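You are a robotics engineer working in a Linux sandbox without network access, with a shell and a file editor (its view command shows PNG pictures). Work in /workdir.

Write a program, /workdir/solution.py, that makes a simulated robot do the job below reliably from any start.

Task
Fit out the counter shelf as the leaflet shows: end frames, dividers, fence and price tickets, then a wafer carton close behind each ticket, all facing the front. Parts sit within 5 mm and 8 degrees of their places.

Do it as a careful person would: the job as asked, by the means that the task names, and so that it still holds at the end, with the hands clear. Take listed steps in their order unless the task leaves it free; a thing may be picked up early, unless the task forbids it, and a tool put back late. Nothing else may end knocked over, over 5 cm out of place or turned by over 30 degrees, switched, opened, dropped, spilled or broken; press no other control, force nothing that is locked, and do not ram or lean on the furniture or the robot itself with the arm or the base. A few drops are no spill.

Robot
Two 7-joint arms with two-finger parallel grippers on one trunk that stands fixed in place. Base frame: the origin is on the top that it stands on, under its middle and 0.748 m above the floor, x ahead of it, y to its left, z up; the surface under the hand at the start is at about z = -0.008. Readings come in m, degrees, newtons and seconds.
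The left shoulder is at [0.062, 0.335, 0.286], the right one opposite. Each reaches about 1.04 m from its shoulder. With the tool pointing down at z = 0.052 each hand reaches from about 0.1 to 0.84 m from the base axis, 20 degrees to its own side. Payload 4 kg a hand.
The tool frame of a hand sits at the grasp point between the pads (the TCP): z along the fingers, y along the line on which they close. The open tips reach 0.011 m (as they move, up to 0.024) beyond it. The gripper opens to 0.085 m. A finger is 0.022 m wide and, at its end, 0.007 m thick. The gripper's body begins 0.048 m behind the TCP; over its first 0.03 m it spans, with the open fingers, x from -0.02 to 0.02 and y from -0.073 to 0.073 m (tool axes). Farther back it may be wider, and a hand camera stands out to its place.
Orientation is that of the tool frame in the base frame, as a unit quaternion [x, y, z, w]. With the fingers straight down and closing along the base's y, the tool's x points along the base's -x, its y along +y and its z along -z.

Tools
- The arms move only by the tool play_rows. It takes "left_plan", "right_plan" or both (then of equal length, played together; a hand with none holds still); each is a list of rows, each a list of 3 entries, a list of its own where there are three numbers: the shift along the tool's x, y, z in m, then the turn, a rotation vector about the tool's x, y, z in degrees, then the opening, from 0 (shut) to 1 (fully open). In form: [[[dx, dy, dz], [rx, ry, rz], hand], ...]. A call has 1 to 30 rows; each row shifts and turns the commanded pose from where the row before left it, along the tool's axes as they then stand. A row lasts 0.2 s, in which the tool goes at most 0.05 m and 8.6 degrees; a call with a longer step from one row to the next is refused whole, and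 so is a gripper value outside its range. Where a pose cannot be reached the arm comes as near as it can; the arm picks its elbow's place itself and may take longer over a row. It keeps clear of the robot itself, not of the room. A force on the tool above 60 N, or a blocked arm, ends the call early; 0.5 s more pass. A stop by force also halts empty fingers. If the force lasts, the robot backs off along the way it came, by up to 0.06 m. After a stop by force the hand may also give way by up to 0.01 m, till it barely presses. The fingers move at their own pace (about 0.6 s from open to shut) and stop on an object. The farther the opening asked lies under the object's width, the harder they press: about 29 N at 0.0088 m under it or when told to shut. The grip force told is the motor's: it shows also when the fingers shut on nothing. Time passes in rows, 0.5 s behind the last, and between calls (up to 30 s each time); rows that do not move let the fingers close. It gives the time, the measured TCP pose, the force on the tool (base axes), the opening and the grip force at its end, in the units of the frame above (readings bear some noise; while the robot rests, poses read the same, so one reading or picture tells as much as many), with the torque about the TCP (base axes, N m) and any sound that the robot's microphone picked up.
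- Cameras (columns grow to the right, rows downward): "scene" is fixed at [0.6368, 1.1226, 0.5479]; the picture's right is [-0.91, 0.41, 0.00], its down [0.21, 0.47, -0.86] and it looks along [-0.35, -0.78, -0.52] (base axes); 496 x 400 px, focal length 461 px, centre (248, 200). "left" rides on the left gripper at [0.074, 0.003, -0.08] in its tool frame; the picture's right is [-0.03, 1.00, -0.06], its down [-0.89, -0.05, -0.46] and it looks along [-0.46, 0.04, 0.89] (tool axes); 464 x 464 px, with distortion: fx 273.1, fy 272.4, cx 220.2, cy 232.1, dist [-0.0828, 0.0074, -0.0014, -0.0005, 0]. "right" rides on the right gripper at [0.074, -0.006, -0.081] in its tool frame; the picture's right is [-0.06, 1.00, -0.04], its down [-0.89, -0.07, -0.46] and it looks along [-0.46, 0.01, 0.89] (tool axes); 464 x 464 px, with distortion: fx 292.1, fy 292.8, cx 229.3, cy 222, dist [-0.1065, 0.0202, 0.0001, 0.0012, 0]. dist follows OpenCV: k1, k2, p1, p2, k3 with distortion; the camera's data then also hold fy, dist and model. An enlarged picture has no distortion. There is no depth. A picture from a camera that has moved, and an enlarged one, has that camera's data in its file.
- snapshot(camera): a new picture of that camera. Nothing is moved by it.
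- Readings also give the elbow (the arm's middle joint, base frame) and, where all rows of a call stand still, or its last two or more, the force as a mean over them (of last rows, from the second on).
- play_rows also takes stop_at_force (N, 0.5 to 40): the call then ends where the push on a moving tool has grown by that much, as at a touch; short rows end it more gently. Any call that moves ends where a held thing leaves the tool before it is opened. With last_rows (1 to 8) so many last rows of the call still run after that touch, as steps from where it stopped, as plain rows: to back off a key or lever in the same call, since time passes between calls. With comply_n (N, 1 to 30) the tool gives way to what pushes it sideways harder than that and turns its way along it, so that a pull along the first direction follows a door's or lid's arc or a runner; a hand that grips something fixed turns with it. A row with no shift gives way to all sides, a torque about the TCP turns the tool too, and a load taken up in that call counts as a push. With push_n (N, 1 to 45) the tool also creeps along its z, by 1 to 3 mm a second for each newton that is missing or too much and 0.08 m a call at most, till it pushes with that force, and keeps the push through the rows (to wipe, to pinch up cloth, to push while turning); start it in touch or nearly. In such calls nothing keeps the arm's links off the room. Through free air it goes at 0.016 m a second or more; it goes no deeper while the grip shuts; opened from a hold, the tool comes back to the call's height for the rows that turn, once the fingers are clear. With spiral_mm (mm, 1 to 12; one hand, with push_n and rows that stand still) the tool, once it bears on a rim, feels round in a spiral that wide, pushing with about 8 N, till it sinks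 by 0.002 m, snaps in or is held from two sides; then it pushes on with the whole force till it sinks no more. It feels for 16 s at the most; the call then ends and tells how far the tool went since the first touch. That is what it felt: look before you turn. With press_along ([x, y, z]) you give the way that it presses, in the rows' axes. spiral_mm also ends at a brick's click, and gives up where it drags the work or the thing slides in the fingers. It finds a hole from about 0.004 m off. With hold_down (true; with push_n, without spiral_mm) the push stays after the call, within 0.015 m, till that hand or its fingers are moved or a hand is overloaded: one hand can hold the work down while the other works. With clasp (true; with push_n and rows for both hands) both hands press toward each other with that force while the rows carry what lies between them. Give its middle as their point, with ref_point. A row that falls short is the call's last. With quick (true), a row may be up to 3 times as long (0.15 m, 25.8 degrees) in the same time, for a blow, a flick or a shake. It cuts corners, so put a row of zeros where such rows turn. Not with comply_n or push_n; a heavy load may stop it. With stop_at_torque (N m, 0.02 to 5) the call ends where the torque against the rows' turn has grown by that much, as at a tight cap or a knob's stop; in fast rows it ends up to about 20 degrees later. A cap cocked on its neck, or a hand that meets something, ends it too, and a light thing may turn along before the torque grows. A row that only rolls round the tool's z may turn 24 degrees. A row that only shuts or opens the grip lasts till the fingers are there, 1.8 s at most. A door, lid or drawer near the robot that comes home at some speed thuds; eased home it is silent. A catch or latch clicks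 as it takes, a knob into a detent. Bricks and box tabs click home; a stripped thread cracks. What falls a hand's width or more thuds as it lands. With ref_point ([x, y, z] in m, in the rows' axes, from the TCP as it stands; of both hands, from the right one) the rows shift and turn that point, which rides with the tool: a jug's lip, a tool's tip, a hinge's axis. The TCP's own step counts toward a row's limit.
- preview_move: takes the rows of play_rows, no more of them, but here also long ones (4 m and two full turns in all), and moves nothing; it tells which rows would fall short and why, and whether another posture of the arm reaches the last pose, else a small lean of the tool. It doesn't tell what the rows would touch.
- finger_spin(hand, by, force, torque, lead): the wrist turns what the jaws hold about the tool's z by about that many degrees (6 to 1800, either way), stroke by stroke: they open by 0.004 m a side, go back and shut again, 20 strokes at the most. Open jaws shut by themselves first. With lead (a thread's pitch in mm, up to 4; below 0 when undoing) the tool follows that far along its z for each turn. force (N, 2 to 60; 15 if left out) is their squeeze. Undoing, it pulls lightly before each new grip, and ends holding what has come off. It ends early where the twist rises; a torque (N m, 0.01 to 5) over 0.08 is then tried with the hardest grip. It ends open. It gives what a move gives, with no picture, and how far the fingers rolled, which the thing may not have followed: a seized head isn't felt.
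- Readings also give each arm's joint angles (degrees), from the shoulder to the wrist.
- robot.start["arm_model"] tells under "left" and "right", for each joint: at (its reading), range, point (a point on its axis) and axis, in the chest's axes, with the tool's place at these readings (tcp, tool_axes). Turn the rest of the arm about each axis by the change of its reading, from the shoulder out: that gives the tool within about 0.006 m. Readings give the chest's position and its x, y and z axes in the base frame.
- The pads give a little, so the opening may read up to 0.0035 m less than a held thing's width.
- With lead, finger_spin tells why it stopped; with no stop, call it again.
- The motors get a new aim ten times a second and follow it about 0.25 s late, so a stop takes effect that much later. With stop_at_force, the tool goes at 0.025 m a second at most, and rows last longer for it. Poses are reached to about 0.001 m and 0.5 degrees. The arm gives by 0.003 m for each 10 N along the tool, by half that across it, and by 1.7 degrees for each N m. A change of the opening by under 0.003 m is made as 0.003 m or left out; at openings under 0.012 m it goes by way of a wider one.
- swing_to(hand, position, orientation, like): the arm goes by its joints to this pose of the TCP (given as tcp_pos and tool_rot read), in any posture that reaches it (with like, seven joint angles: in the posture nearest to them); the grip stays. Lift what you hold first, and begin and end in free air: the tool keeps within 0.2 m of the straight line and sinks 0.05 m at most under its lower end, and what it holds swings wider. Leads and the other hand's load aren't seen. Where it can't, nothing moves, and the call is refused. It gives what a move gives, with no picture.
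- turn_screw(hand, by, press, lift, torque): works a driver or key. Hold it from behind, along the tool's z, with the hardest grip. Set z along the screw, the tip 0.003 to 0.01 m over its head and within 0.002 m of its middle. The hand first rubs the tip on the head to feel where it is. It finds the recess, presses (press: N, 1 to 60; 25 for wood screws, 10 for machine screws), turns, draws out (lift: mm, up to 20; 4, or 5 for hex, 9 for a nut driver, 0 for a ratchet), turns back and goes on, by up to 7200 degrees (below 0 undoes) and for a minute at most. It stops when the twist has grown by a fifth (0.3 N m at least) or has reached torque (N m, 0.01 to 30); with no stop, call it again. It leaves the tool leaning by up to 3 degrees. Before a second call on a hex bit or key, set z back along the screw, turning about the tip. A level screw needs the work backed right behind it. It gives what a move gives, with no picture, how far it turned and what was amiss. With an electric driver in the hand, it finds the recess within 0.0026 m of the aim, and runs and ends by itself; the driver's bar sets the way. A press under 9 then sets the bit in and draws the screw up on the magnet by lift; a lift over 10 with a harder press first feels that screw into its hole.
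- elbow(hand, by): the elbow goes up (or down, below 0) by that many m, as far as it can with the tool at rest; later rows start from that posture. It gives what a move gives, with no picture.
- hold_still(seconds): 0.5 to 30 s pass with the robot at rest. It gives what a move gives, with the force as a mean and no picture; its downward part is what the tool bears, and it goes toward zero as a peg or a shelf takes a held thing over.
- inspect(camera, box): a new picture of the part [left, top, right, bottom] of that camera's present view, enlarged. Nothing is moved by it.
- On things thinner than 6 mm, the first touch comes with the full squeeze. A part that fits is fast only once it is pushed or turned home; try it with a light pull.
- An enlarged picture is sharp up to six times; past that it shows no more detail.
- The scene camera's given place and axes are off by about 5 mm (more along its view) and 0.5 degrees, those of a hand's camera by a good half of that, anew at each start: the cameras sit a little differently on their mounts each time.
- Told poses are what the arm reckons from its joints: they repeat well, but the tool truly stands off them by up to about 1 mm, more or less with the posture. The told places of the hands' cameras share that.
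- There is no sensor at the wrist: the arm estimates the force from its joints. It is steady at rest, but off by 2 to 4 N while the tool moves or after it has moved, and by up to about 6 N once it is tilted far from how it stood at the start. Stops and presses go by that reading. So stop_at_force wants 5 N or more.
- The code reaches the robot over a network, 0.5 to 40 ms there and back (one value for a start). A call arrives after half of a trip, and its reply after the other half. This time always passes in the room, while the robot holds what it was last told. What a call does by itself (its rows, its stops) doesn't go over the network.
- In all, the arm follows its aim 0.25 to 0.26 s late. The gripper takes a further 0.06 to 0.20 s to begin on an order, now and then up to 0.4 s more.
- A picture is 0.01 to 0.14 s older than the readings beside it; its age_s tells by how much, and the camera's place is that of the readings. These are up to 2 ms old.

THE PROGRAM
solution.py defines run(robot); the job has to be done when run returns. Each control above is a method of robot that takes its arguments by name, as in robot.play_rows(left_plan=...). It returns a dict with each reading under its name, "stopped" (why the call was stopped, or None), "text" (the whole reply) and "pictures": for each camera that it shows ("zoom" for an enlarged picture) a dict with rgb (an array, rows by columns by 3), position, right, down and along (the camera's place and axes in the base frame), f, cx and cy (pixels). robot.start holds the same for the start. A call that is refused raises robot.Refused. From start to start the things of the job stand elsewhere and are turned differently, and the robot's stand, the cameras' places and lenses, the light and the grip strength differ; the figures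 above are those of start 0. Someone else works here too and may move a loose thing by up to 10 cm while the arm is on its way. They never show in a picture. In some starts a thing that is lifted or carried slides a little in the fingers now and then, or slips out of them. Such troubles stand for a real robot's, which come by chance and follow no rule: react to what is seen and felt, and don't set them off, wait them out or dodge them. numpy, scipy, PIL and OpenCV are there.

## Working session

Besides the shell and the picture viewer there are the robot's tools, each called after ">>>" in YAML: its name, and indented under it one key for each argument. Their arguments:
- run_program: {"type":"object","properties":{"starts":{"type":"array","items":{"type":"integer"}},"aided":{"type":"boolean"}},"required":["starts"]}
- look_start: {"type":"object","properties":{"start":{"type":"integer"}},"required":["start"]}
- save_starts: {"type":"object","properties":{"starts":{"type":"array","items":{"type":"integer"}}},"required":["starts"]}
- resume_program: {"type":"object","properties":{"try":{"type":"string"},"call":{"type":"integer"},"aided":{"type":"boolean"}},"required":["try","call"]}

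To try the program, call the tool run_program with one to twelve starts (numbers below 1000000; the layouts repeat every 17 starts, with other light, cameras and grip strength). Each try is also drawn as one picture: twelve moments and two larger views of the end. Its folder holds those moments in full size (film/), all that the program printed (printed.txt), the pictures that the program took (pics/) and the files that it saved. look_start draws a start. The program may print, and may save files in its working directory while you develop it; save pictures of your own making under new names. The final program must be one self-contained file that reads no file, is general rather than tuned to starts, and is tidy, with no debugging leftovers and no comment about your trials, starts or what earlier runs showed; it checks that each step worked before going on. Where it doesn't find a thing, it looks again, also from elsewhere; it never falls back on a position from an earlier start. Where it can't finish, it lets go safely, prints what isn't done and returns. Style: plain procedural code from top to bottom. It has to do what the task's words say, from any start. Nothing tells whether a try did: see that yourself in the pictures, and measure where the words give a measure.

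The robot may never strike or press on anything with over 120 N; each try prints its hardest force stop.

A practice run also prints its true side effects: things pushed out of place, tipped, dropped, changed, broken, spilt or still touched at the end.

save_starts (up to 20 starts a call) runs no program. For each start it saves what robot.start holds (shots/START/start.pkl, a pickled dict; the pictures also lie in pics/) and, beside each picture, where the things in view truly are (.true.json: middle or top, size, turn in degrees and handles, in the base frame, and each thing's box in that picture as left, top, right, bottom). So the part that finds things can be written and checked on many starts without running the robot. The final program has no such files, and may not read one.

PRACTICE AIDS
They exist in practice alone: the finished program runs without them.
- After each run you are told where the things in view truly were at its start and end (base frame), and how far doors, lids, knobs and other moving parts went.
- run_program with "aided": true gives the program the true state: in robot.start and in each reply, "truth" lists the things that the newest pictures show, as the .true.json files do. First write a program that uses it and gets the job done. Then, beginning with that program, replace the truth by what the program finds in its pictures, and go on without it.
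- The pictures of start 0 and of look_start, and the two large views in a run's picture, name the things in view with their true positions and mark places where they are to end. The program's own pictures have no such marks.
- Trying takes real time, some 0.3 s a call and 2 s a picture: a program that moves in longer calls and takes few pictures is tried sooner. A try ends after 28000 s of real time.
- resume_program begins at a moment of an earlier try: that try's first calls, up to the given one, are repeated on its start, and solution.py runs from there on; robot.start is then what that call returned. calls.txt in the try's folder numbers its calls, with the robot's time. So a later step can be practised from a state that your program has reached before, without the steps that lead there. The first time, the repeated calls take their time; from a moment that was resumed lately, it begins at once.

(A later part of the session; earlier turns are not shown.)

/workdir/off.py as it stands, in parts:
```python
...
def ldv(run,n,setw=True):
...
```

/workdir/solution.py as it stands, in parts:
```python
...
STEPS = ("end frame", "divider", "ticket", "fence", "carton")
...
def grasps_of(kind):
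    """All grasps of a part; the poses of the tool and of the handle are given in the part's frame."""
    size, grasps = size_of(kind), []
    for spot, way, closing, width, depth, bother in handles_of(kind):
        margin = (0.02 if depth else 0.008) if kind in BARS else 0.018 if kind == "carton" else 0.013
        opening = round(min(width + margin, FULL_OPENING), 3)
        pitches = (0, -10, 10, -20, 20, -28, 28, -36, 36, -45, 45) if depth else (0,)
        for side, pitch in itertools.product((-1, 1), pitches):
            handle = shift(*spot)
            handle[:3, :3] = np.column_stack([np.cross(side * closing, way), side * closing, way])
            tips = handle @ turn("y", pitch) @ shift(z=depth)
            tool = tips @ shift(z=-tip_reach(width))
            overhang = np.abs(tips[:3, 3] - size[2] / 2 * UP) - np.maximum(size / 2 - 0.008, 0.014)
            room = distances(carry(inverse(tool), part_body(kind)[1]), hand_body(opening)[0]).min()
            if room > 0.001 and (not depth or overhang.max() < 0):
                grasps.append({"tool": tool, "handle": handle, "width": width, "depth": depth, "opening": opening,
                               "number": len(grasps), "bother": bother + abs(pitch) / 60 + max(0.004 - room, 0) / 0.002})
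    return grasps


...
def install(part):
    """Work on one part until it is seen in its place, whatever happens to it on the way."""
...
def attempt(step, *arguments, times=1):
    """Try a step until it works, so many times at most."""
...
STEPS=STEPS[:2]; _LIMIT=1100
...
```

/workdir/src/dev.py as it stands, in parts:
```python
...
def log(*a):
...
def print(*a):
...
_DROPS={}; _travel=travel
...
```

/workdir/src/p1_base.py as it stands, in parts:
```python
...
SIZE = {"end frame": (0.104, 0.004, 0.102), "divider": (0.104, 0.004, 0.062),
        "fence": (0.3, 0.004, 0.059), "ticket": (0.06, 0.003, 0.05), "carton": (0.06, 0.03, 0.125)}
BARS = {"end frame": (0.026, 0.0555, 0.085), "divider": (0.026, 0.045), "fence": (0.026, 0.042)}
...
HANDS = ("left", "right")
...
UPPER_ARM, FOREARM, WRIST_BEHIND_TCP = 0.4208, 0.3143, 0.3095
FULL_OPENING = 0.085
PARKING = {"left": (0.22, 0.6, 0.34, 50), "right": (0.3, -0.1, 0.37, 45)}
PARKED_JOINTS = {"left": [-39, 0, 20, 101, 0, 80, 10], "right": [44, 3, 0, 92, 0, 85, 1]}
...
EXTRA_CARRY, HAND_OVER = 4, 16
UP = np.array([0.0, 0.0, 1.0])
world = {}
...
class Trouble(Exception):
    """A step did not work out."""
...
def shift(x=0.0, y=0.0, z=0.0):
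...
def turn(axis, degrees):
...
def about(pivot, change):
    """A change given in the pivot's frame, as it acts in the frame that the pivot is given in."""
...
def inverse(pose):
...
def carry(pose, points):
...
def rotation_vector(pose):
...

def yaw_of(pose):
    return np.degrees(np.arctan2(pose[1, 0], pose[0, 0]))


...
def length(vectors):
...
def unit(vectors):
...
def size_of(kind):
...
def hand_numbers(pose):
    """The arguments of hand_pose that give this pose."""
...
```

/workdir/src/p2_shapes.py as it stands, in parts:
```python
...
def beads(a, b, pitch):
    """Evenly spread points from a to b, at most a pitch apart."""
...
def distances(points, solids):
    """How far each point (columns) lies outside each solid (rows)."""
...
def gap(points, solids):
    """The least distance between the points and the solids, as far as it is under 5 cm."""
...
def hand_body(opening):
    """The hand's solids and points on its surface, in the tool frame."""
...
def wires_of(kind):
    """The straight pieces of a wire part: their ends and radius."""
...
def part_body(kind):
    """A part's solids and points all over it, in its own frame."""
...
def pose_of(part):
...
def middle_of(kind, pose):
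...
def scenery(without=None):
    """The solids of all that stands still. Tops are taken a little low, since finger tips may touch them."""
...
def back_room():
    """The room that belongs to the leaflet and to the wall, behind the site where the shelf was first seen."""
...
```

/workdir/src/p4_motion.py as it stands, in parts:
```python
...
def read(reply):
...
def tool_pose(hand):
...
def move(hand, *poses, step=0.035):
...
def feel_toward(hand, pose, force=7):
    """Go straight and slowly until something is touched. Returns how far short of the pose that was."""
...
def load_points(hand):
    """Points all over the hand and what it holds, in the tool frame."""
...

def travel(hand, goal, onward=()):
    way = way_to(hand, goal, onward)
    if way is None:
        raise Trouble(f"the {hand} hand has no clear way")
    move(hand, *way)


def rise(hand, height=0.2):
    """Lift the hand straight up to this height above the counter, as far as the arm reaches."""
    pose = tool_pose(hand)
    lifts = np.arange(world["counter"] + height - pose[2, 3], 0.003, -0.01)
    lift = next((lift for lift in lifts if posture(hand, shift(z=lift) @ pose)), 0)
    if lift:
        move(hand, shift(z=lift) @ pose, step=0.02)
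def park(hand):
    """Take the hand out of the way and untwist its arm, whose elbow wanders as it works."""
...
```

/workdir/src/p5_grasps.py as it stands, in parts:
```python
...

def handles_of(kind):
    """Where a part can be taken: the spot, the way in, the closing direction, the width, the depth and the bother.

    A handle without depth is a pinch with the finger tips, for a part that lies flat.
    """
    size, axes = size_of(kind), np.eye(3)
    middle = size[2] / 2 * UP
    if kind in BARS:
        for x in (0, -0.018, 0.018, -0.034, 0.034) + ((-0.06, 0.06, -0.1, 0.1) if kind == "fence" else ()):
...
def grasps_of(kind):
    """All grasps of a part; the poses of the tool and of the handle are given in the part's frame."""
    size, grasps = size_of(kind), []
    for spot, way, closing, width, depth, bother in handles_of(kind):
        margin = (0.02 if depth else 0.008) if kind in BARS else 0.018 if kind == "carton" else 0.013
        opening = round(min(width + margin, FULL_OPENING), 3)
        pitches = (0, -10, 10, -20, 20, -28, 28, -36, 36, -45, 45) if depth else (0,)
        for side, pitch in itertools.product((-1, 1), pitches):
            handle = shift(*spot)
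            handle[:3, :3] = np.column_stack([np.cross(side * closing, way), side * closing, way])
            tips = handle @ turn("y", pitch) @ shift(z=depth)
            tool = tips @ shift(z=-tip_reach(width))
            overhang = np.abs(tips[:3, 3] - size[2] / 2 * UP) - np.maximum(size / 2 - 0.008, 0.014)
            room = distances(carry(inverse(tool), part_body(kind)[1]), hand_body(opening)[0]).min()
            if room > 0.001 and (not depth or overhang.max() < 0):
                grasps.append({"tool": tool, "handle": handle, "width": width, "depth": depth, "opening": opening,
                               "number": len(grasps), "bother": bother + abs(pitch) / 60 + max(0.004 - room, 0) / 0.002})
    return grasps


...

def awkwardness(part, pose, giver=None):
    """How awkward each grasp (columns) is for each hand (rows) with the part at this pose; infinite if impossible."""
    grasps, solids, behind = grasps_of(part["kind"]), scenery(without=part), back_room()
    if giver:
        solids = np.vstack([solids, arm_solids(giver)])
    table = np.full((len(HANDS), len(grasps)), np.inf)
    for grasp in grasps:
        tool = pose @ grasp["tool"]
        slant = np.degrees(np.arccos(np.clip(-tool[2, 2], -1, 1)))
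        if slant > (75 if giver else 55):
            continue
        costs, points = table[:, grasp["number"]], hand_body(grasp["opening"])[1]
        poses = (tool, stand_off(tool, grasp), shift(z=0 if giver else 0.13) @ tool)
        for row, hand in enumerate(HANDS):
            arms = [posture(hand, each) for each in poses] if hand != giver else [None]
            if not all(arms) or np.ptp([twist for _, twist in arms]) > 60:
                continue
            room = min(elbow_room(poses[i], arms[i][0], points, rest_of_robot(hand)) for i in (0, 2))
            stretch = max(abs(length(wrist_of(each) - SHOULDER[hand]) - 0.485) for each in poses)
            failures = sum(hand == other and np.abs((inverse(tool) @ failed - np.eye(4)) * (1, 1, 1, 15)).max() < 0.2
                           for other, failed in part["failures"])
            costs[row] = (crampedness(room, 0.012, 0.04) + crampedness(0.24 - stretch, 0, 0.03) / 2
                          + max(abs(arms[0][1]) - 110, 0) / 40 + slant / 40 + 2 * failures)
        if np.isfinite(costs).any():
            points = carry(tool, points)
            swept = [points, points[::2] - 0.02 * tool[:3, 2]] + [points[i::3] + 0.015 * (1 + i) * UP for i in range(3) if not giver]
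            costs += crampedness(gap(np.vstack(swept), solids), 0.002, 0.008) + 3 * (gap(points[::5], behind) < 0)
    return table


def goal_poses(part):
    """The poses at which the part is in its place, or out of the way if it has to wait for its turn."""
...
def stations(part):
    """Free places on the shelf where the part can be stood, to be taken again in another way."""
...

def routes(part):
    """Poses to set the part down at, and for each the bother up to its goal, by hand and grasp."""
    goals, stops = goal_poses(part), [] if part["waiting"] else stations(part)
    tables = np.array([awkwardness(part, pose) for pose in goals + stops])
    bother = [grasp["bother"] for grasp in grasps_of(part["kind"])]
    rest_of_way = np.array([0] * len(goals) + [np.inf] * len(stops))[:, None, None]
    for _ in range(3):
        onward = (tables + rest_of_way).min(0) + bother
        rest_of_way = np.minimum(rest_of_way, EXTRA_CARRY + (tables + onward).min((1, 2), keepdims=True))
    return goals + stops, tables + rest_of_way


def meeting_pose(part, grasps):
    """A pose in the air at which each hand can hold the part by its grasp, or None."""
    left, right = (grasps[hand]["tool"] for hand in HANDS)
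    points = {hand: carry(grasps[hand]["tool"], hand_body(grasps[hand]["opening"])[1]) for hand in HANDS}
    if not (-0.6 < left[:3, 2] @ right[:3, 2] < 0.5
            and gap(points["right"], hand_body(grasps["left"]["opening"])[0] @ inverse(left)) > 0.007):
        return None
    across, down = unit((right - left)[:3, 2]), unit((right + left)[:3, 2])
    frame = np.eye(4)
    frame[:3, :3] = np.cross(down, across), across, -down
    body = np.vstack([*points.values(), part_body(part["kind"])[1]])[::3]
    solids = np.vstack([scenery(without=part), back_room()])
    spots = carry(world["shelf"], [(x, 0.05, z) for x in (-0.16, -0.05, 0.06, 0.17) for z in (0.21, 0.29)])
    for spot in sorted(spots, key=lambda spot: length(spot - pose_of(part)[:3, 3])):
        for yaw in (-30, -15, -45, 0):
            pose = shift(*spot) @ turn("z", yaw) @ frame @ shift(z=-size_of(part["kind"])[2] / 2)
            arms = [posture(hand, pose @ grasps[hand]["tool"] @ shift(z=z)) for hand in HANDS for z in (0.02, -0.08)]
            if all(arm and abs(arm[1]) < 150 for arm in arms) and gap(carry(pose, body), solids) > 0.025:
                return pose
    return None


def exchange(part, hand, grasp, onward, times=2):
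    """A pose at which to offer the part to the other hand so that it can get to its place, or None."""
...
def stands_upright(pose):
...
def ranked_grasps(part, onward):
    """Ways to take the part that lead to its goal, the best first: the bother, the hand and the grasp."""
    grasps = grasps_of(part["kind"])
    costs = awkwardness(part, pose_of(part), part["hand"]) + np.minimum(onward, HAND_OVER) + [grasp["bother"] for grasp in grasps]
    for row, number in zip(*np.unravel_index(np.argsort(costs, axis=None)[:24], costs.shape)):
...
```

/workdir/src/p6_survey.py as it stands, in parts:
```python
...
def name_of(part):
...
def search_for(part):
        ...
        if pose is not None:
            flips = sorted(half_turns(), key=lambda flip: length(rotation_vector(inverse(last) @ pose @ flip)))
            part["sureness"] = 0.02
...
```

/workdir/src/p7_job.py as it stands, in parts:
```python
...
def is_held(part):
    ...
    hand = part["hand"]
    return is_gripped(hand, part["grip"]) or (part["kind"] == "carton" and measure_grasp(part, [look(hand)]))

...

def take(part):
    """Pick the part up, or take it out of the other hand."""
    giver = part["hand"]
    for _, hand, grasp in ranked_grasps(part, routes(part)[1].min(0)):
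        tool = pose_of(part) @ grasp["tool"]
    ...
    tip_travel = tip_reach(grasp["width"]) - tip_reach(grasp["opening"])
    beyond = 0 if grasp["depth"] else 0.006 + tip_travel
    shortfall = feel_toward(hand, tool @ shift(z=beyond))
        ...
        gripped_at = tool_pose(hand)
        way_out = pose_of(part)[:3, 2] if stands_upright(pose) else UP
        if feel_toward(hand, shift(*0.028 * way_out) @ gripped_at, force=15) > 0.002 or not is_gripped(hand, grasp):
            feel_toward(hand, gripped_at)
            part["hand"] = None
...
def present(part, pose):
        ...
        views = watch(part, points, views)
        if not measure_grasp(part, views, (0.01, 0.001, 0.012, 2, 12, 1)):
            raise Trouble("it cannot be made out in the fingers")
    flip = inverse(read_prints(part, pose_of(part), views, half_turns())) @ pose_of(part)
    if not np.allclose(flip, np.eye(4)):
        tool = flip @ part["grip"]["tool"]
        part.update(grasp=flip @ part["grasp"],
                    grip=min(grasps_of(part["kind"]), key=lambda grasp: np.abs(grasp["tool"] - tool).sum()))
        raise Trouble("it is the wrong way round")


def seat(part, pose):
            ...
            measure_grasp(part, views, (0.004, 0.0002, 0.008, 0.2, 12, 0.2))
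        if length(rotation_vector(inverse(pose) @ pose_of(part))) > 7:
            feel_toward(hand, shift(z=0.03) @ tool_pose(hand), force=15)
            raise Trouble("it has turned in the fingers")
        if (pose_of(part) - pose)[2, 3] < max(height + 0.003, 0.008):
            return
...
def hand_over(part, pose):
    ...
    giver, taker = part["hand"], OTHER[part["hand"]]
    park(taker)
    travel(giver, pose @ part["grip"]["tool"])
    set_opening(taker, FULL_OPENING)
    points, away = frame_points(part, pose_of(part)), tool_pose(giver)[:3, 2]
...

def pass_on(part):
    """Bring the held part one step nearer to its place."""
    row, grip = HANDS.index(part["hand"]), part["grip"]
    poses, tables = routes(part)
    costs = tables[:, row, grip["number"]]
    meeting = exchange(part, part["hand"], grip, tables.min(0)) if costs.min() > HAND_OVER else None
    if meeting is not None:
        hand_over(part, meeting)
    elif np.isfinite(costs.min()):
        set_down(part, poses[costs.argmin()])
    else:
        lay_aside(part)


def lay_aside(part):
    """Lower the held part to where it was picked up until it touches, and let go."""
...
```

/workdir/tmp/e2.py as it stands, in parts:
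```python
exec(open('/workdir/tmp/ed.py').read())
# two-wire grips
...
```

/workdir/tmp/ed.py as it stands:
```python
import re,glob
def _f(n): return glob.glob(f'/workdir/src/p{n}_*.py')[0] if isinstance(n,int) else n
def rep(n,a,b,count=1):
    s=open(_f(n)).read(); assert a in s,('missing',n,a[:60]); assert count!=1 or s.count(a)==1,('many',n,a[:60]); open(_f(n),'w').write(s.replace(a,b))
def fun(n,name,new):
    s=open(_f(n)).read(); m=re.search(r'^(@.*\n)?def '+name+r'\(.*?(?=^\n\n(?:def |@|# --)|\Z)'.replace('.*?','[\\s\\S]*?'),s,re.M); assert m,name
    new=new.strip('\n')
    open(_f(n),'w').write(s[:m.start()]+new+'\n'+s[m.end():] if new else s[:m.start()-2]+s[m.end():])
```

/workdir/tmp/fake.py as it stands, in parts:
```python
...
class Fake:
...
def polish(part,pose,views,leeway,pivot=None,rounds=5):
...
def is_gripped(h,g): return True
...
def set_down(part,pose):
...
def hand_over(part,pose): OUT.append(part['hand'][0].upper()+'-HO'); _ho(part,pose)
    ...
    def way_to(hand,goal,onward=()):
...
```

View /workdir/tmp/a.png

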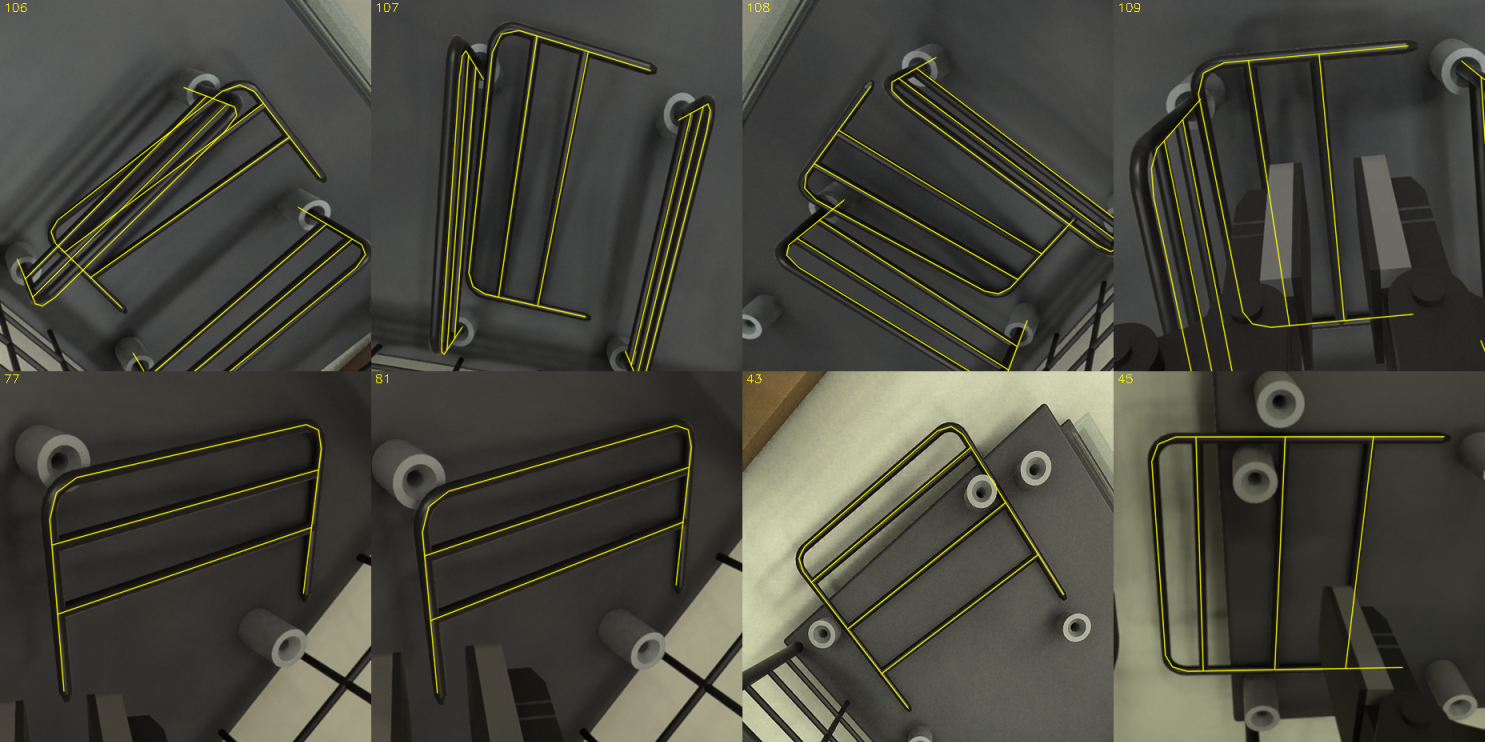

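```bash
cd /workdir; cat > tmp/e3.py <<'E'
exec(open('/workdir/tmp/ed.py').read())
rep(1,'''def yaw_of(pose):''','''def angle_between(a, b):
    return length(rotation_vector(inverse(a) @ b))


def yaw_of(pose):''')
fun(5,'handles_of','''
def wire_handles(kind):
    """Where a wire part can be taken: the spot, the way in, the closing direction, the width, the depth and the bother.

    A handle without depth is a pinch with the finger tips, on one wire or across two, for a part that lies flat.
    """
    size, (along, across, _) = size_of(kind), np.eye(3)
    balance = 0.63 * size[2] * UP
    bars = sorted((a[2], radius) for a, b, radius in wires_of(kind) if a[2] == b[2])
    for x in (0, -0.018, 0.018, -0.034, 0.034) + ((-0.06, 0.06, -0.1, 0.1) if kind == "fence" else ()):
        yield x * along + size[2] * UP, -UP, across, size[1], 0.028, abs(x) / 0.04
    yield bars[0][0] * UP, UP, across, 2 * bars[0][1], 0.026, 3
    for side in (-1, 1) if kind != "fence" else ():
        yield balance + side * size[0] / 2 * along, -side * along, across, size[1], 0.026, 3
    for (a, b, radius), roll in itertools.product(wires_of(kind), (-30, 0, 30, 150, 180, 210)):
        way = Rotation.from_rotvec(np.radians(roll) * unit(b - a)).apply(across)
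        for spot in beads(a, b, 0.018)[1:-1] if radius > 0.0013 else []:
            bother = 5 + length(spot - balance) / 0.02 + (roll % 180 != 0)
            yield spot, way, np.cross(way, unit(b - a)), 2 * radius, 0.0, bother
    for (lower, upper), side in itertools.product(itertools.combinations(bars, 2), (-1, 1)):
        low, high = lower[0] - lower[1], upper[0] + upper[1]
        for x in (0, -0.012, 0.012, -0.024, 0.024) if high - low < 0.07 else ():
            spot = x * along + (low + high) / 2 * UP
            yield spot, side * across, UP, high - low, 0.0, 2 + length(spot - balance) / 0.012


def box_handles(kind):
    """The same for a ticket or a carton."""
    size, axes = size_of(kind), np.eye(3)
    for across, inward, along in itertools.permutations(range(3)):
        if size[across] > 0.07 or size[along] < 0.01:
            continue
        spare = size[along] / 2 - 0.016
        depths = [0.0] if size[inward] < 0.01 else [0.017, 0.013] if kind == "ticket" else [0.028, 0.02]
        for side, share, depth in itertools.product((-1, 1), (0, -0.5, 0.5, -1, 1) if spare > 0.005 else (0,), depths):
            spot = size[2] / 2 * UP + side * size[inward] / 2 * axes[inward] + share * spare * axes[along]
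            bother = 1.5 * (across != 1) + 0.5 * abs(share) + 0.6 * (depth < depths[0])
            yield spot, -side * axes[inward], axes[across], size[across], depth, bother
''')
rep(5,'''in handles_of(kind):''','''in (wire_handles if kind in BARS else box_handles)(kind):''')
rep(5,'''            room = distances(carry(inverse(tool), part_body(kind)[1]), hand_body(opening)[0]).min()
''','''            deepest = tool @ shift(z=0 if depth else PINCH_DEPTH)
            room = distances(carry(inverse(deepest), part_body(kind)[1]), hand_body(opening)[0]).min()
''')
rep(1,'''FULL_OPENING = 0.085
''','''FULL_OPENING, PINCH_DEPTH = 0.085, 0.006
''')
rep(7,'''else 0.006 + tip_travel''','''else PINCH_DEPTH + tip_travel''')
rep(5,'''def awkwardness(part, pose, giver=None):''','''def failures_at(part, hand, tool):
    """How often this hand has failed with the part at about this pose of the tool."""
    return sum(hand == other and np.abs((inverse(tool) @ failed - np.eye(4)) * (1, 1, 1, 15)).max() < 0.2
               for other, failed in part["failures"])


def awkwardness(part, pose, grasps, giver=None):''')
rep(5,'''    grasps, solids, behind = grasps_of(part["kind"]), scenery(without=part), back_room()
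''','''    solids, behind = scenery(without=part), back_room()
''')
rep(5,'''    for grasp in grasps:
        tool = pose @ grasp["tool"]
''','''    for grasp, costs in zip(grasps, table.T):
        tool = pose @ grasp["tool"]
''')
rep(5,'''        costs, points = table[:, grasp["number"]], hand_body(grasp["opening"])[1]
''','''        points = hand_body(grasp["opening"])[1]
''')
rep(5,'''            failures = sum(hand == other and np.abs((inverse(tool) @ failed - np.eye(4)) * (1, 1, 1, 15)).max() < 0.2
                           for other, failed in part["failures"])
''','')
rep(5,'''slant / 40 + 2 * failures)''','''slant / 40 + 2 * failures_at(part, hand, tool))''')
fun(5,'routes','''
def routes(part):
    """Poses to set the part down at, the bother from each of them to its goal, and the least bother by hand and grasp."""
    goals, stops, grasps = goal_poses(part), [] if part["waiting"] else stations(part), grasps_of(part["kind"])
    if not goals:
        raise Trouble("there is no room for it")
    tables = np.array([awkwardness(part, pose, grasps) for pose in goals + stops])
    rest_of_way = np.array([0] * len(goals) + [np.inf] * len(stops))[:, None, None]
    for _ in range(3):
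        onward = (tables + rest_of_way).min(0) + [grasp["bother"] for grasp in grasps]
        rest_of_way = np.minimum(rest_of_way, EXTRA_CARRY + (tables + onward).min((1, 2), keepdims=True))
    return goals + stops, rest_of_way.ravel(), (tables + rest_of_way).min(0)
''')
rep(5,'''awkwardness(part, pose_of(part), part["hand"])''','''awkwardness(part, pose_of(part), grasps, part["hand"])''')
rep(5,'''            if all(arm and abs(arm[1]) < 150 for arm in arms) and gap(carry(pose, body), solids) > 0.025:
''','''            failed = any(failures_at(part, hand, pose @ grasps[hand]["tool"]) for hand in HANDS)
            if all(arm and abs(arm[1]) < 150 for arm in arms) and not failed and gap(carry(pose, body), solids) > 0.025:
''')
rep(7,'''ranked_grasps(part, routes(part)[1].min(0))''','''ranked_grasps(part, routes(part)[2])''')
fun(7,'pass_on','''
def pass_on(part):
    """Bring the held part one step nearer to its place."""
    row, grip = HANDS.index(part["hand"]), part["grip"]
    poses, rest_of_way, onward = routes(part)
    costs = rest_of_way + [awkwardness(part, pose, [grip])[row, 0] for pose in poses]
    meeting = exchange(part, part["hand"], grip, onward) if costs.min() > HAND_OVER else None
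    if meeting is not None:
        hand_over(part, meeting)
    elif np.isfinite(costs.min()):
        set_down(part, poses[costs.argmin()])
    else:
        lay_aside(part)
''')
rep(7,'''def take(part):''','''def way_out(part):
    """Tool poses that draw the held part out of its seat, or out from under the things that it lies among."""
    tool, pose = tool_pose(part["hand"]), pose_of(part)
    if stands_upright(pose):
        return [shift(*0.028 * pose[:3, 2]) @ tool]
    points, solids = carry(tool, load_points(part["hand"])), scenery()

    def room(*ends):
        return [min(gap(points + step, solids), 0.005) for step in beads(*ends, 0.005)]

    def merit(aside):
        return min(room(aside, aside + 0.12 * UP)) + np.mean(room(aside / 3, aside)) - 0.05 * length(aside[:2])

    asides = [carry(turn("z", angle), step) for angle in range(0, 360, 45) for step in ((0.012, 0, 0.008), (0.035, 0, 0.02))]
    aside = max([0.012 * UP] + (asides if merit(0.012 * UP) < 0.008 else []), key=merit)
    return [shift(*aside) @ tool, shift(*aside + 0.02 * UP) @ tool]


def take(part):''')
rep(7,'''        way_out = pose_of(part)[:3, 2] if stands_upright(pose) else UP
        if feel_toward(hand, shift(*0.028 * way_out) @ gripped_at, force=15) > 0.002 or not is_gripped(hand, grasp):
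''','''        if any(feel_toward(hand, each, force=15) > 0.002 for each in way_out(part)) or not is_gripped(hand, grasp):
''')
fun(7,'measure_grasp','''
def measure_grasp(part, views, leeway=(0.006, 0.0004, 0.01, 0.4, 4, 0.3), swings=(0,)):
    """See how the part sits in the fingers now, where it may have swung by about so much. Returns whether the pictures tell."""
    tool = tool_pose(part["hand"])
    pads = tool @ shift(z=0.012)
    fits = [polish(part, about(pads, turn("y", swing)) @ pose_of(part), views, leeway, pads) for swing in swings]
    pose, match, seen = max(fits, key=lambda fit: fit[1] * (fit[2] > 0.15))
    if match > 0.6 and seen > 0.15:
        part["grasp"] = inverse(pose) @ tool
    return match > 0.6 and seen > 0.15
''')
rep(7,'''        if not measure_grasp(part, views, (0.01, 0.001, 0.012, 2, 12, 1)):
''','''        if not measure_grasp(part, views, (0.01, 0.001, 0.012, 2, 12, 1), range(-90, 91, 30)):
''')
rep(7,'''        tool = flip @ part["grip"]["tool"]
        part.update(grasp=flip @ part["grasp"],
                    grip=min(grasps_of(part["kind"]), key=lambda grasp: np.abs(grasp["tool"] - tool).sum()))
        raise Trouble("it is the wrong way round")
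''','''        part.update(grasp=flip @ part["grasp"], grip=dict(part["grip"], tool=flip @ part["grip"]["tool"]))
        raise Trouble("it is the wrong way round")
    if angle_between(part["grasp"], part["grip"]["tool"]) > 12:
        part["grip"] = dict(part["grip"], tool=part["grasp"])
        raise Trouble("it has swung round in the fingers")
''')
rep(7,'''        if length(rotation_vector(inverse(pose) @ pose_of(part))) > 7:
            feel_toward(hand, shift(z=0.03) @ tool_pose(hand), force=15)
            raise Trouble("it has turned in the fingers")
''','''        if angle_between(pose, pose_of(part)) > 7:
            feel_toward(hand, shift(z=0.03) @ tool_pose(hand), force=15)
            raise Trouble("it has swung round in the fingers")
''')
rep(6,'''length(rotation_vector(inverse(last) @ pose @ flip))''','''angle_between(last, pose @ flip)''')
rep(7,'''    park(taker)
    travel(giver, pose @ part["grip"]["tool"])
''','''    part["failures"].append((giver, pose @ part["grip"]["tool"]))
    park(taker)
    travel(giver, pose @ part["grip"]["tool"])
''')
rep(7,'''        raise Trouble("it cannot be made out in the fingers")
    take(part)
''','''        raise Trouble("it cannot be made out in the fingers")
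    take(part)
''')
fun(4,'travel','''
def travel(hand, goal, onward=()):
    """Go to the goal by a clear way; a hand that is hemmed in feels its way up first."""
    for _ in range(3):
        way = way_to(hand, goal, onward)
        if way:
            move(hand, *way)
            return
        if gap(carry(tool_pose(hand), load_points(hand)), scenery()) > 0.02:
            break
        feel_toward(hand, shift(z=0.035) @ tool_pose(hand))
    raise Trouble(f"the {hand} hand has no clear way")
''')
E
python3 tmp/e3.py; cat > tmp/t1.py <<'E'
exec(open('/workdir/off.py').read())
ldv('024_start101',109)
for k in SIZE:
    G=grasps_of(k); print(k,len(G),sum(g['depth']==0 for g in G),sum(g['depth']==0 and g['width']>0.01 for g in G))
for run,n in(('024_start101',109),('024_start100',45),('024_start102',77)):
    part_body.cache_clear(); grasps_of.cache_clear(); ldv(run,n); p=[p for p in world['parts'] if not stands_upright(p['pose'])][0]; p['failures']=[]
    t=time.time(); R=list(itertools.islice(ranked_grasps(p,routes(p)[2]),2)); print(run,time.time()-t)
    for c,h,g in R: print('  ',round(c,1),h,g['width'].round(4),g['depth'],g['handle'][:3,3],hand_numbers(p['pose']@g['tool']).round(2))
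    c,h,g=R[0]; T=p['pose']@g['tool']; world['readings'].update({h+'_tcp_pos':T[:3,3],h+'_tool_rot':Rotation.from_matrix(T[:3,:3]).as_quat(),h+'_grip_width':g['width']}); p.update(hand=h,grip=g,grasp=g['tool'])
    t=time.time(); print('  out',[(inverse(world['shelf'])@(w-T))[:3,3] for w in way_out(p)],time.time()-t)
E
python3 tmp/t1.py; timeout 300 python3 tmp/f3.py 3
```

```text
end frame 372 208 60
divider 256 96 40
fence 270 68 20
ticket 872 40 40
carton 1200 0 0
024_start101 0.6622462272644043
   27.4 left 0.0035 0.0 [-0.034   0.      0.0265] [  0.31   0.38   0.07 132.25 -13.39   0.57]
  out [array([-0.0086,  0.0084,  0.008 ]), array([-0.0086,  0.0084,  0.028 ])] 0.2458970546722412
024_start100 0.991100549697876
   20.5 right 0.0041 0.026 [-0.0527  0.      0.0651] [  0.3    0.26   0.12 173.87  27.92 -18.04]
   20.9 right 0.0041 0.026 [-0.0527  0.      0.0651] [  0.3    0.26   0.12  -6.13 -27.92  18.04]
  out [array([-0.0014, -0.035 ,  0.02  ]), array([-0.0014, -0.035 ,  0.04  ])] 0.1253674030303955
024_start102 0.8752892017364502
3 e:L>-156 | e:L>156 | d:L>-78 | d:L>0 | d:L>78 | c:WR>117 | c:WL>-117 | t:R>117 | t:R(-10)>39 | t:L(-10)>-117 | t:L(20)>-39 | f:L>0 | c:L>-117 | c:L>-39 | c:L>39 | c:L>117 683 111Traceback (most recent call last):
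  File "/workdir/tmp/t1.py", line 9, in <module>
    c,h,g=R[0]; T=p['pose']@g['tool']; world['readings'].update({h+'_tcp_pos':T[:3,3],h+'_tool_rot':Rotation.from_matrix(T[:3,:3]).as_quat(),h+'_grip_width':g['width']}); p.update(hand=h,grip=g,grasp=g['tool'])
          ~^^^
IndexError: list index out of range
```

```bash
cd /workdir; cat > tmp/t2.py <<'E'
exec(open('/workdir/off.py').read())
ldv(sys.argv[1],int(sys.argv[2])); p=[p for p in world['parts'] if not stands_upright(p['pose'])][0] if len(sys.argv)<4 else world['parts'][int(sys.argv[3])]; p['failures']=[]
P=p['pose']; print(name_of(p),(inverse(world['shelf'])@middle_of(p['kind'],P))[:3].round(3))
G=grasps_of(p['kind']); A=awkwardness(p,P,G); on=routes(p)[2]; print('finite',np.isfinite(A).sum(1)); S=scenery(p); rows=[]
for g in G:
    T=P@g['tool']
    if -T[2,2]>0.5: rows.append((round(1000*gap(carry(T,hand_body(g['opening'])[1]),S),1),round(1000*g['width']),g['depth'],(1000*g['handle'][:3,3]).round().tolist(),hand_numbers(T)[3:].round().tolist(),A[:,g['number']].round(1).tolist(),[np.isfinite(on[i,g['number']]) or exchange(p,h,g,on) is not None for i,h in enumerate(HANDS) if np.isfinite(A[i,g['number']])]))
for r in sorted(rows,reverse=True)[:14]: print(*r)
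E
python3 tmp/t2.py 024_start102 77
```

```text
divider [[ 0.679 -0.121 -0.724 -0.081]
 [-0.702  0.18  -0.689  0.05 ]
 [ 0.213  0.976  0.037  0.041]]
finite [0 0]
9.2 3 0.0 [32.0, 0.0, 25.0] [179.0, -12.0, -2.0] [inf, inf] []
4.3 36 0.0 [24.0, 0.0, 42.0] [179.0, -12.0, -2.0] [inf, inf] []
3.7 18 0.0 [24.0, 0.0, 51.0] [179.0, -12.0, -2.0] [inf, inf] []
2.0 36 0.0 [12.0, 0.0, 42.0] [179.0, -12.0, -2.0] [inf, inf] []
1.0 4 0.0 [24.0, 0.0, 58.0] [6.0, 14.0, -27.0] [inf, inf] []
0.9 4 0.0 [24.0, 0.0, 58.0] [-174.0, -14.0, 27.0] [inf, inf] []
0.1 18 0.0 [12.0, 0.0, 51.0] [179.0, -12.0, -2.0] [inf, inf] []
-0.8 18 0.0 [0.0, 0.0, 51.0] [179.0, -12.0, -2.0] [inf, inf] []
-0.8 4 0.0 [-8.0, 0.0, 58.0] [6.0, 14.0, -27.0] [inf, inf] []
-0.8 4 0.0 [-8.0, 0.0, 58.0] [-174.0, -14.0, 27.0] [inf, inf] []
-1.0 4 0.0 [8.0, 0.0, 58.0] [6.0, 14.0, -27.0] [inf, inf] []
-1.0 4 0.0 [8.0, 0.0, 58.0] [-174.0, -14.0, 27.0] [inf, inf] []
-1.0 4 0.0 [-24.0, 0.0, 58.0] [6.0, 14.0, -27.0] [inf, inf] []
-1.0 4 0.0 [-24.0, 0.0, 58.0] [-174.0, -14.0, 27.0] [inf, inf] []
```

```bash
cd /workdir; cat > tmp/e4.py <<'E'
exec(open('/workdir/tmp/ed.py').read())
rep(5,'''-45, 45) if depth else (0,)''','''-45, 45) if depth else (0, -13, 13, -26, 26)''')
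rep(5,'''            if room > 0.001 and (not depth or overhang.max() < 0):
                grasps.append({"tool": tool, "handle": handle, "width": width, "depth": depth, "opening": opening,
                               "number": len(grasps), "bother": bother + abs(pitch) / 60 + max(0.004 - room, 0) / 0.002})
''','''            if room > 0.001 and (not depth or overhang.max() < 0):
                more_bother = abs(pitch) / (60 if depth else 6) + max(0.004 - room, 0) / 0.002
                grasps.append({"tool": tool, "handle": handle, "width": width, "depth": depth, "opening": opening,
                               "number": len(grasps), "bother": bother + more_bother})
''')
E
python3 tmp/e4.py; python3 tmp/t1.py
cat > src/x11.py <<'E'

import os as _os
_S=int(_os.getcwd().split('start')[-1]); _R=np.random.default_rng(_S)
_DROPS.update({i:[_R.uniform(0.1,1.0)] for i in (5+_R.integers(2),7+_R.integers(2),9,10+_R.integers(2),12+_R.integers(2))})
_LIMIT=2300
def fit_out():
    attempt(measure_shelf,times=4)
    for supply in ("insert","block"): attempt(survey,supply,times=2)
    for kind in STEPS:
        parts = [part for part in world["parts"] if part["kind"] == kind]
        if kind == "ticket": attempt(uncover_tickets, times=3)
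        for part in parts: install(part)
        if world["insert drawn out"] > 0.015: attempt(slide_insert, 0, times=3)
def print(*a): log('PRINT',*a)
E
cd src; cat p[0-9]_*.py dev.py x11.py > ../solution.py
```

```text
end frame 1084 920 300
divider 568 408 200
fence 406 204 100
ticket 1032 200 200
carton 1200 0 0
024_start101 1.0833978652954102
   27.4 left 0.0035 0.0 [-0.034   0.      0.0265] [  0.31   0.38   0.07 132.25 -13.39   0.57]
   28.6 left 0.0035 0.0 [-0.017   0.      0.0265] [  0.32   0.37   0.07 132.25  -0.39   0.57]
  out [array([-0.0086,  0.0084,  0.008 ]), array([-0.0086,  0.0084,  0.028 ])] 0.2489168643951416
024_start100 1.2816431522369385
   20.5 right 0.0041 0.026 [-0.0527  0.      0.0651] [  0.3    0.26   0.12 173.87  27.92 -18.04]
   20.9 right 0.0041 0.026 [-0.0527  0.      0.0651] [  0.3    0.26   0.12  -6.13 -27.92  18.04]
  out [array([-0.0014, -0.035 ,  0.02  ]), array([-0.0014, -0.035 ,  0.04  ])] 0.1266162395477295
024_start102 1.007126808166504
Traceback (most recent call last):
  File "/workdir/tmp/t1.py", line 9, in <module>
    c,h,g=R[0]; T=p['pose']@g['tool']; world['readings'].update({h+'_tcp_pos':T[:3,3],h+'_tool_rot':Rotation.from_matrix(T[:3,:3]).as_quat(),h+'_grip_width':g['width']}); p.update(hand=h,grip=g,grasp=g['tool'])
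          ~^^^
IndexError: list index out of range
```

>>> run_program:
  starts: [106,107,108,109]
  aided: true

```text
start 106: the program ran to its end; ended at 2302 s after 1429 calls; force stops 0; side effects: none; picture: runs/025_start106/film.png
truly, at the start (base frame, m): counter shelf middle [0.397, 0.38, 0.072], turned -153.0 degrees; wire fence middle [0.661, 0.638, 0.029], turned -62.0 degrees; tall end frame middle [0.632, 0.485, 0.05], turned -152.0 degrees; tall end frame middle [0.604, 0.537, 0.05], turned -152.0 degrees; low wire divider middle [0.574, 0.593, 0.03], turned -152.0 degrees; low wire divider middle [0.546, 0.645, 0.03], turned -152.0 degrees; low wire divider middle [0.518, 0.697, 0.03], turned -152.0 degrees; red price ticket middle [0.072, 0.228, 0.024], turned 42.0 degrees; raspberry wafer carton middle [0.144, 0.147, 0.061], turned 42.0 degrees; yellow price ticket middle [0.102, 0.195, 0.024], turned 42.0 degrees; honey wafer carton middle [0.254, 0.158, 0.061], turned 42.0 degrees; green price ticket middle [0.139, 0.287, 0.024], turned 42.0 degrees; pandan wafer carton middle [0.187, 0.099, 0.061], turned 42.0 degrees; purple price ticket middle [0.168, 0.254, 0.024], turned 42.0 degrees; taro wafer carton middle [0.211, 0.206, 0.061], turned 40.0 degrees; drilled block middle [0.596, 0.603, 0.004], turned -152.0 degrees
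truly, at the end (base frame, m): counter shelf middle [0.397, 0.38, 0.072], turned -153.0 degrees; wire fence middle [0.372, 0.429, 0.054], turned 27.0 degrees; tall end frame middle [0.541, 0.433, 0.075], turned -63.0 degrees; tall end frame middle [0.27, 0.296, 0.075], turned 117.0 degrees; low wire divider middle [0.474, 0.4, 0.056], turned 117.0 degrees; low wire divider middle [0.403, 0.364, 0.056], turned 117.0 degrees; low wire divider middle [0.336, 0.33, 0.056], turned 117.0 degrees; red price ticket middle [0.462, 0.508, 0.028], turned -153.0 degrees; raspberry wafer carton middle [0.171, 0.337, 0.026], turned 83.0 degrees; yellow price ticket middle [0.335, 0.291, 0.055], turned 127.0 degrees; honey wafer carton middle [0.419, 0.423, 0.087], turned -153.0 degrees; green price ticket middle [0.05, 0.249, 0.011], turned 131.0 degrees; pandan wafer carton middle [0.198, 0.277, 0.039], turned -139.0 degrees; purple price ticket middle [0.254, 0.404, 0.028], turned -153.0 degrees; taro wafer carton middle [0.377, 0.332, 0.087], turned 26.0 degrees; delivery insert middle [0.144, 0.17, 0.005], turned -139.0 degrees
 directions, 0.26, part)
  File "solution.py", line 1357, in look_from
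    views.append(look_at(hand, points, direction, distance, part=part))
                 ~~~~~~~^^^^^^^^^^^^^^^^^^^^^^^^^^^^^^^^^^^^^^^^^^^^^^
  File "solution.py", line 1062, in look_at
    move(hand, *way)
    ~~~~^^^^^^^^^^^^
  File "solution.py", line 876, in move
    why = play(hand, poses, step)
  File "solution.py", line 1921, in play
    if world['readings']['time']>_LIMIT: raise RuntimeError('dev time limit')
                                         ^^^^^^^^^^^^^^^^^^^^^^^^^^^^^^^^^^^^
RuntimeError: dev time limit

start 107: the program ran to its end; ended at 1804 s after 1124 calls; force stops 0; side effects: wj fence is still touched; picture: runs/025_start107/film.png
truly, at the start (base frame, m): counter shelf middle [0.372, 0.354, 0.076], turned -131.0 degrees; wire fence middle [0.601, 0.67, 0.03], turned -30.0 degrees; tall end frame middle [0.661, 0.514, 0.053], turned -120.0 degrees; tall end frame middle [0.605, 0.546, 0.053], turned -120.0 degrees; low wire divider middle [0.547, 0.58, 0.032], turned -120.0 degrees; low wire divider middle [0.492, 0.612, 0.032], turned -120.0 degrees; low wire divider middle [0.436, 0.644, 0.032], turned -120.0 degrees; red price ticket middle [0.076, 0.159, 0.025], turned 48.0 degrees; raspberry wafer carton middle [0.243, 0.139, 0.065], turned 48.0 degrees; honey wafer carton middle [0.18, 0.067, 0.065], turned 49.0 degrees; green price ticket middle [0.139, 0.231, 0.025], turned -131.0 degrees; pandan wafer carton middle [0.191, 0.185, 0.065], turned 49.0 degrees; purple price ticket middle [0.103, 0.262, 0.025], turned -131.0 degrees; taro wafer carton middle [0.128, 0.113, 0.065], turned 49.0 degrees; counter shelf leaflet middle [0.681, 0.222, 0.127], turned -128.0 degrees; drilled block middle [0.561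, 0.602, 0.004], turned -120.0 degrees
truly, at the end (base frame, m): counter shelf middle [0.372, 0.354, 0.076], turned -131.0 degrees; wire fence middle [0.349, 0.301, 0.19], turned 162.0 degrees; tall end frame middle [0.279, 0.22, 0.081], turned 139.0 degrees; tall end frame middle [0.495, 0.464, 0.081], turned 139.0 degrees; low wire divider middle [0.442, 0.404, 0.059], turned -41.0 degrees; low wire divider middle [0.332, 0.279, 0.059], turned 138.0 degrees; low wire divider middle [0.388, 0.343, 0.059], turned 139.0 degrees; red price ticket middle [0.387, 0.508, 0.029], turned -131.0 degrees; raspberry wafer carton middle [0.275, 0.107, 0.065], turned 48.0 degrees; yellow price ticket middle [0.331, 0.446, 0.029], turned -131.0 degrees; honey wafer carton middle [0.211, 0.037, 0.065], turned 48.0 degrees; green price ticket middle [0.276, 0.383, 0.029], turned -131.0 degrees; pandan wafer carton middle [0.428, 0.36, 0.093], turned 48.0 degrees; purple price ticket middle [0.085, 0.247, -0.004], turned -42.0 degrees; taro wafer carton middle [0.485, 0.424, 0.093], turned -131.0 degrees; delivery insert middle [0.18, 0.129, 0.005], turned -132.0 degrees
                                                                                          ~^^^^^^^^^
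  File "solution.py", line 1741, in lay_aside
    feel_toward(hand, shift(z=world["counter"] - lowest) @ tool_pose(hand), force=5)
    ~~~~~~~~~~~^^^^^^^^^^^^^^^^^^^^^^^^^^^^^^^^^^^^^^^^^^^^^^^^^^^^^^^^^^^^^^^^^^^^^
  File "solution.py", line 885, in feel_toward
    raise Trouble(f"the {hand} hand was stopped ({why})")
<run_path>.Trouble: the right hand was stopped (stopped in row 26 (right hand): the arm was blocked (upper arm on something outside); the commanded pose is now the measured one)

start 108: the program ran to its end; ended at 1842 s after 1223 calls; force stops 0; side effects: none; picture: runs/025_start108/film.png
truly, at the start (base frame, m): counter shelf middle [0.359, 0.369, 0.072], turned -136.0 degrees; wire fence middle [0.639, 0.643, 0.027], turned -43.0 degrees; tall end frame middle [0.661, 0.482, 0.049], turned -133.0 degrees; tall end frame middle [0.616, 0.524, 0.049], turned -133.0 degrees; low wire divider middle [0.568, 0.569, 0.028], turned -133.0 degrees; low wire divider middle [0.523, 0.611, 0.028], turned -133.0 degrees; low wire divider middle [0.477, 0.653, 0.028], turned -133.0 degrees; red price ticket middle [0.049, 0.201, 0.022], turned 46.0 degrees; raspberry wafer carton middle [0.13, 0.122, 0.061], turned 45.0 degrees; yellow price ticket middle [0.147, 0.236, 0.022], turned 46.0 degrees; honey wafer carton middle [0.243, 0.142, 0.061], turned -134.0 degrees; green price ticket middle [0.113, 0.268, 0.022], turned 46.0 degrees; pandan wafer carton middle [0.179, 0.075, 0.061], turned 46.0 degrees; purple price ticket middle [0.082, 0.169, 0.022], turned 46.0 degrees; taro wafer carton middle [0.195, 0.189, 0.061], turned 46.0 degrees; counter shelf leaflet middle [0.645, 0.141, 0.125], turned -132.0 degrees
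truly, at the end (base frame, m): counter shelf middle [0.359, 0.369, 0.072], turned -136.0 degrees; wire fence middle [0.318, 0.411, 0.053], turned 44.0 degrees; tall end frame middle [0.254, 0.241, 0.076], turned 134.0 degrees; tall end frame middle [0.486, 0.466, 0.076], turned 134.0 degrees; low wire divider middle [0.43, 0.412, 0.055], turned 134.0 degrees; low wire divider middle [0.374, 0.357, 0.055], turned 134.0 degrees; low wire divider middle [0.313, 0.298, 0.055], turned 134.0 degrees; red price ticket middle [0.385, 0.518, 0.026], turned -136.0 degrees; raspberry wafer carton middle [0.426, 0.473, 0.088], turned -136.0 degrees; yellow price ticket middle [0.326, 0.461, 0.026], turned -136.0 degrees; honey wafer carton middle [0.368, 0.421, 0.088], turned -136.0 degrees; green price ticket middle [0.269, 0.404, 0.026], turned -136.0 degrees; pandan wafer carton middle [0.31, 0.364, 0.088], turned -136.0 degrees; purple price ticket middle [0.21, 0.348, 0.026], turned -136.0 degrees; taro wafer carton middle [0.253, 0.305, 0.088], turned -136.0 degrees

start 109: the program ran to its end; ended at 2301 s after 1394 calls; force stops 0; side effects: none; picture: runs/025_start109/film.png
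truly, at the start (base frame, m): counter shelf middle [0.383, 0.273, 0.071], turned -133.0 degrees; wire fence middle [0.631, 0.541, 0.028], turned -34.0 degrees; tall end frame middle [0.677, 0.392, 0.05], turned -124.0 degrees; tall end frame middle [0.627, 0.425, 0.05], turned -124.0 degrees; low wire divider middle [0.575, 0.46, 0.03], turned -124.0 degrees; low wire divider middle [0.526, 0.493, 0.03], turned -124.0 degrees; low wire divider middle [0.477, 0.527, 0.03], turned -124.0 degrees; raspberry wafer carton middle [0.076, 0.089, 0.061], turned 43.0 degrees; honey wafer carton middle [0.141, 0.15, 0.061], turned 43.0 degrees; pandan wafer carton middle [0.12, 0.042, 0.061], turned 43.0 degrees; purple price ticket middle [0.097, 0.197, 0.024], turned 43.0 degrees; taro wafer carton middle [0.185, 0.103, 0.061], turned -135.0 degrees; counter shelf leaflet middle [0.567, 0.005, 0.128], turned -156.0 degrees; drilled block middle [0.59, 0.48, 0.004], turned -124.0 degrees; delivery insert middle [0.099, 0.131, 0.005], turned -137.0 degrees
truly, at the end (base frame, m): counter shelf middle [0.383, 0.273, 0.071], turned -133.0 degrees; wire fence middle [0.341, 0.312, 0.054], turned 47.0 degrees; tall end frame middle [0.288, 0.146, 0.075], turned 137.0 degrees; tall end frame middle [0.502, 0.373, 0.075], turned 137.0 degrees; low wire divider middle [0.395, 0.26, 0.055], turned 137.0 degrees; low wire divider middle [0.448, 0.316, 0.055], turned 137.0 degrees; low wire divider middle [0.343, 0.204, 0.055], turned 137.0 degrees; red price ticket middle [0.4, 0.415, 0.028], turned -133.0 degrees; raspberry wafer carton middle [0.441, 0.377, 0.087], turned -133.0 degrees; yellow price ticket middle [0.348, 0.36, 0.028], turned -133.0 degrees; honey wafer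 carton middle [0.389, 0.319, 0.087], turned -133.0 degrees; green price ticket middle [0.294, 0.303, 0.028], turned -133.0 degrees; pandan wafer carton middle [0.336, 0.263, 0.087], turned -133.0 degrees; purple price ticket middle [0.241, 0.246, 0.028], turned -133.0 degrees; taro wafer carton middle [0.183, 0.107, 0.061], turned -137.0 degrees; delivery insert middle [0.097, 0.134, 0.005], turned -137.0 degrees
                                                 ~^^^^^^^^^
  File "solution.py", line 1542, in take
    get_ready(hand)
    ~~~~~~~~~^^^^^^
  File "solution.py", line 1017, in get_ready
    park(hand)
    ~~~~^^^^^^
  File "solution.py", line 1006, in park
    move(hand, *way)
    ~~~~^^^^^^^^^^^^
  File "solution.py", line 876, in move
    why = play(hand, poses, step)
  File "solution.py", line 1921, in play
    if world['readings']['time']>_LIMIT: raise RuntimeError('dev time limit')
                                         ^^^^^^^^^^^^^^^^^^^^^^^^^^^^^^^^^^^^
RuntimeError: dev time limit
```

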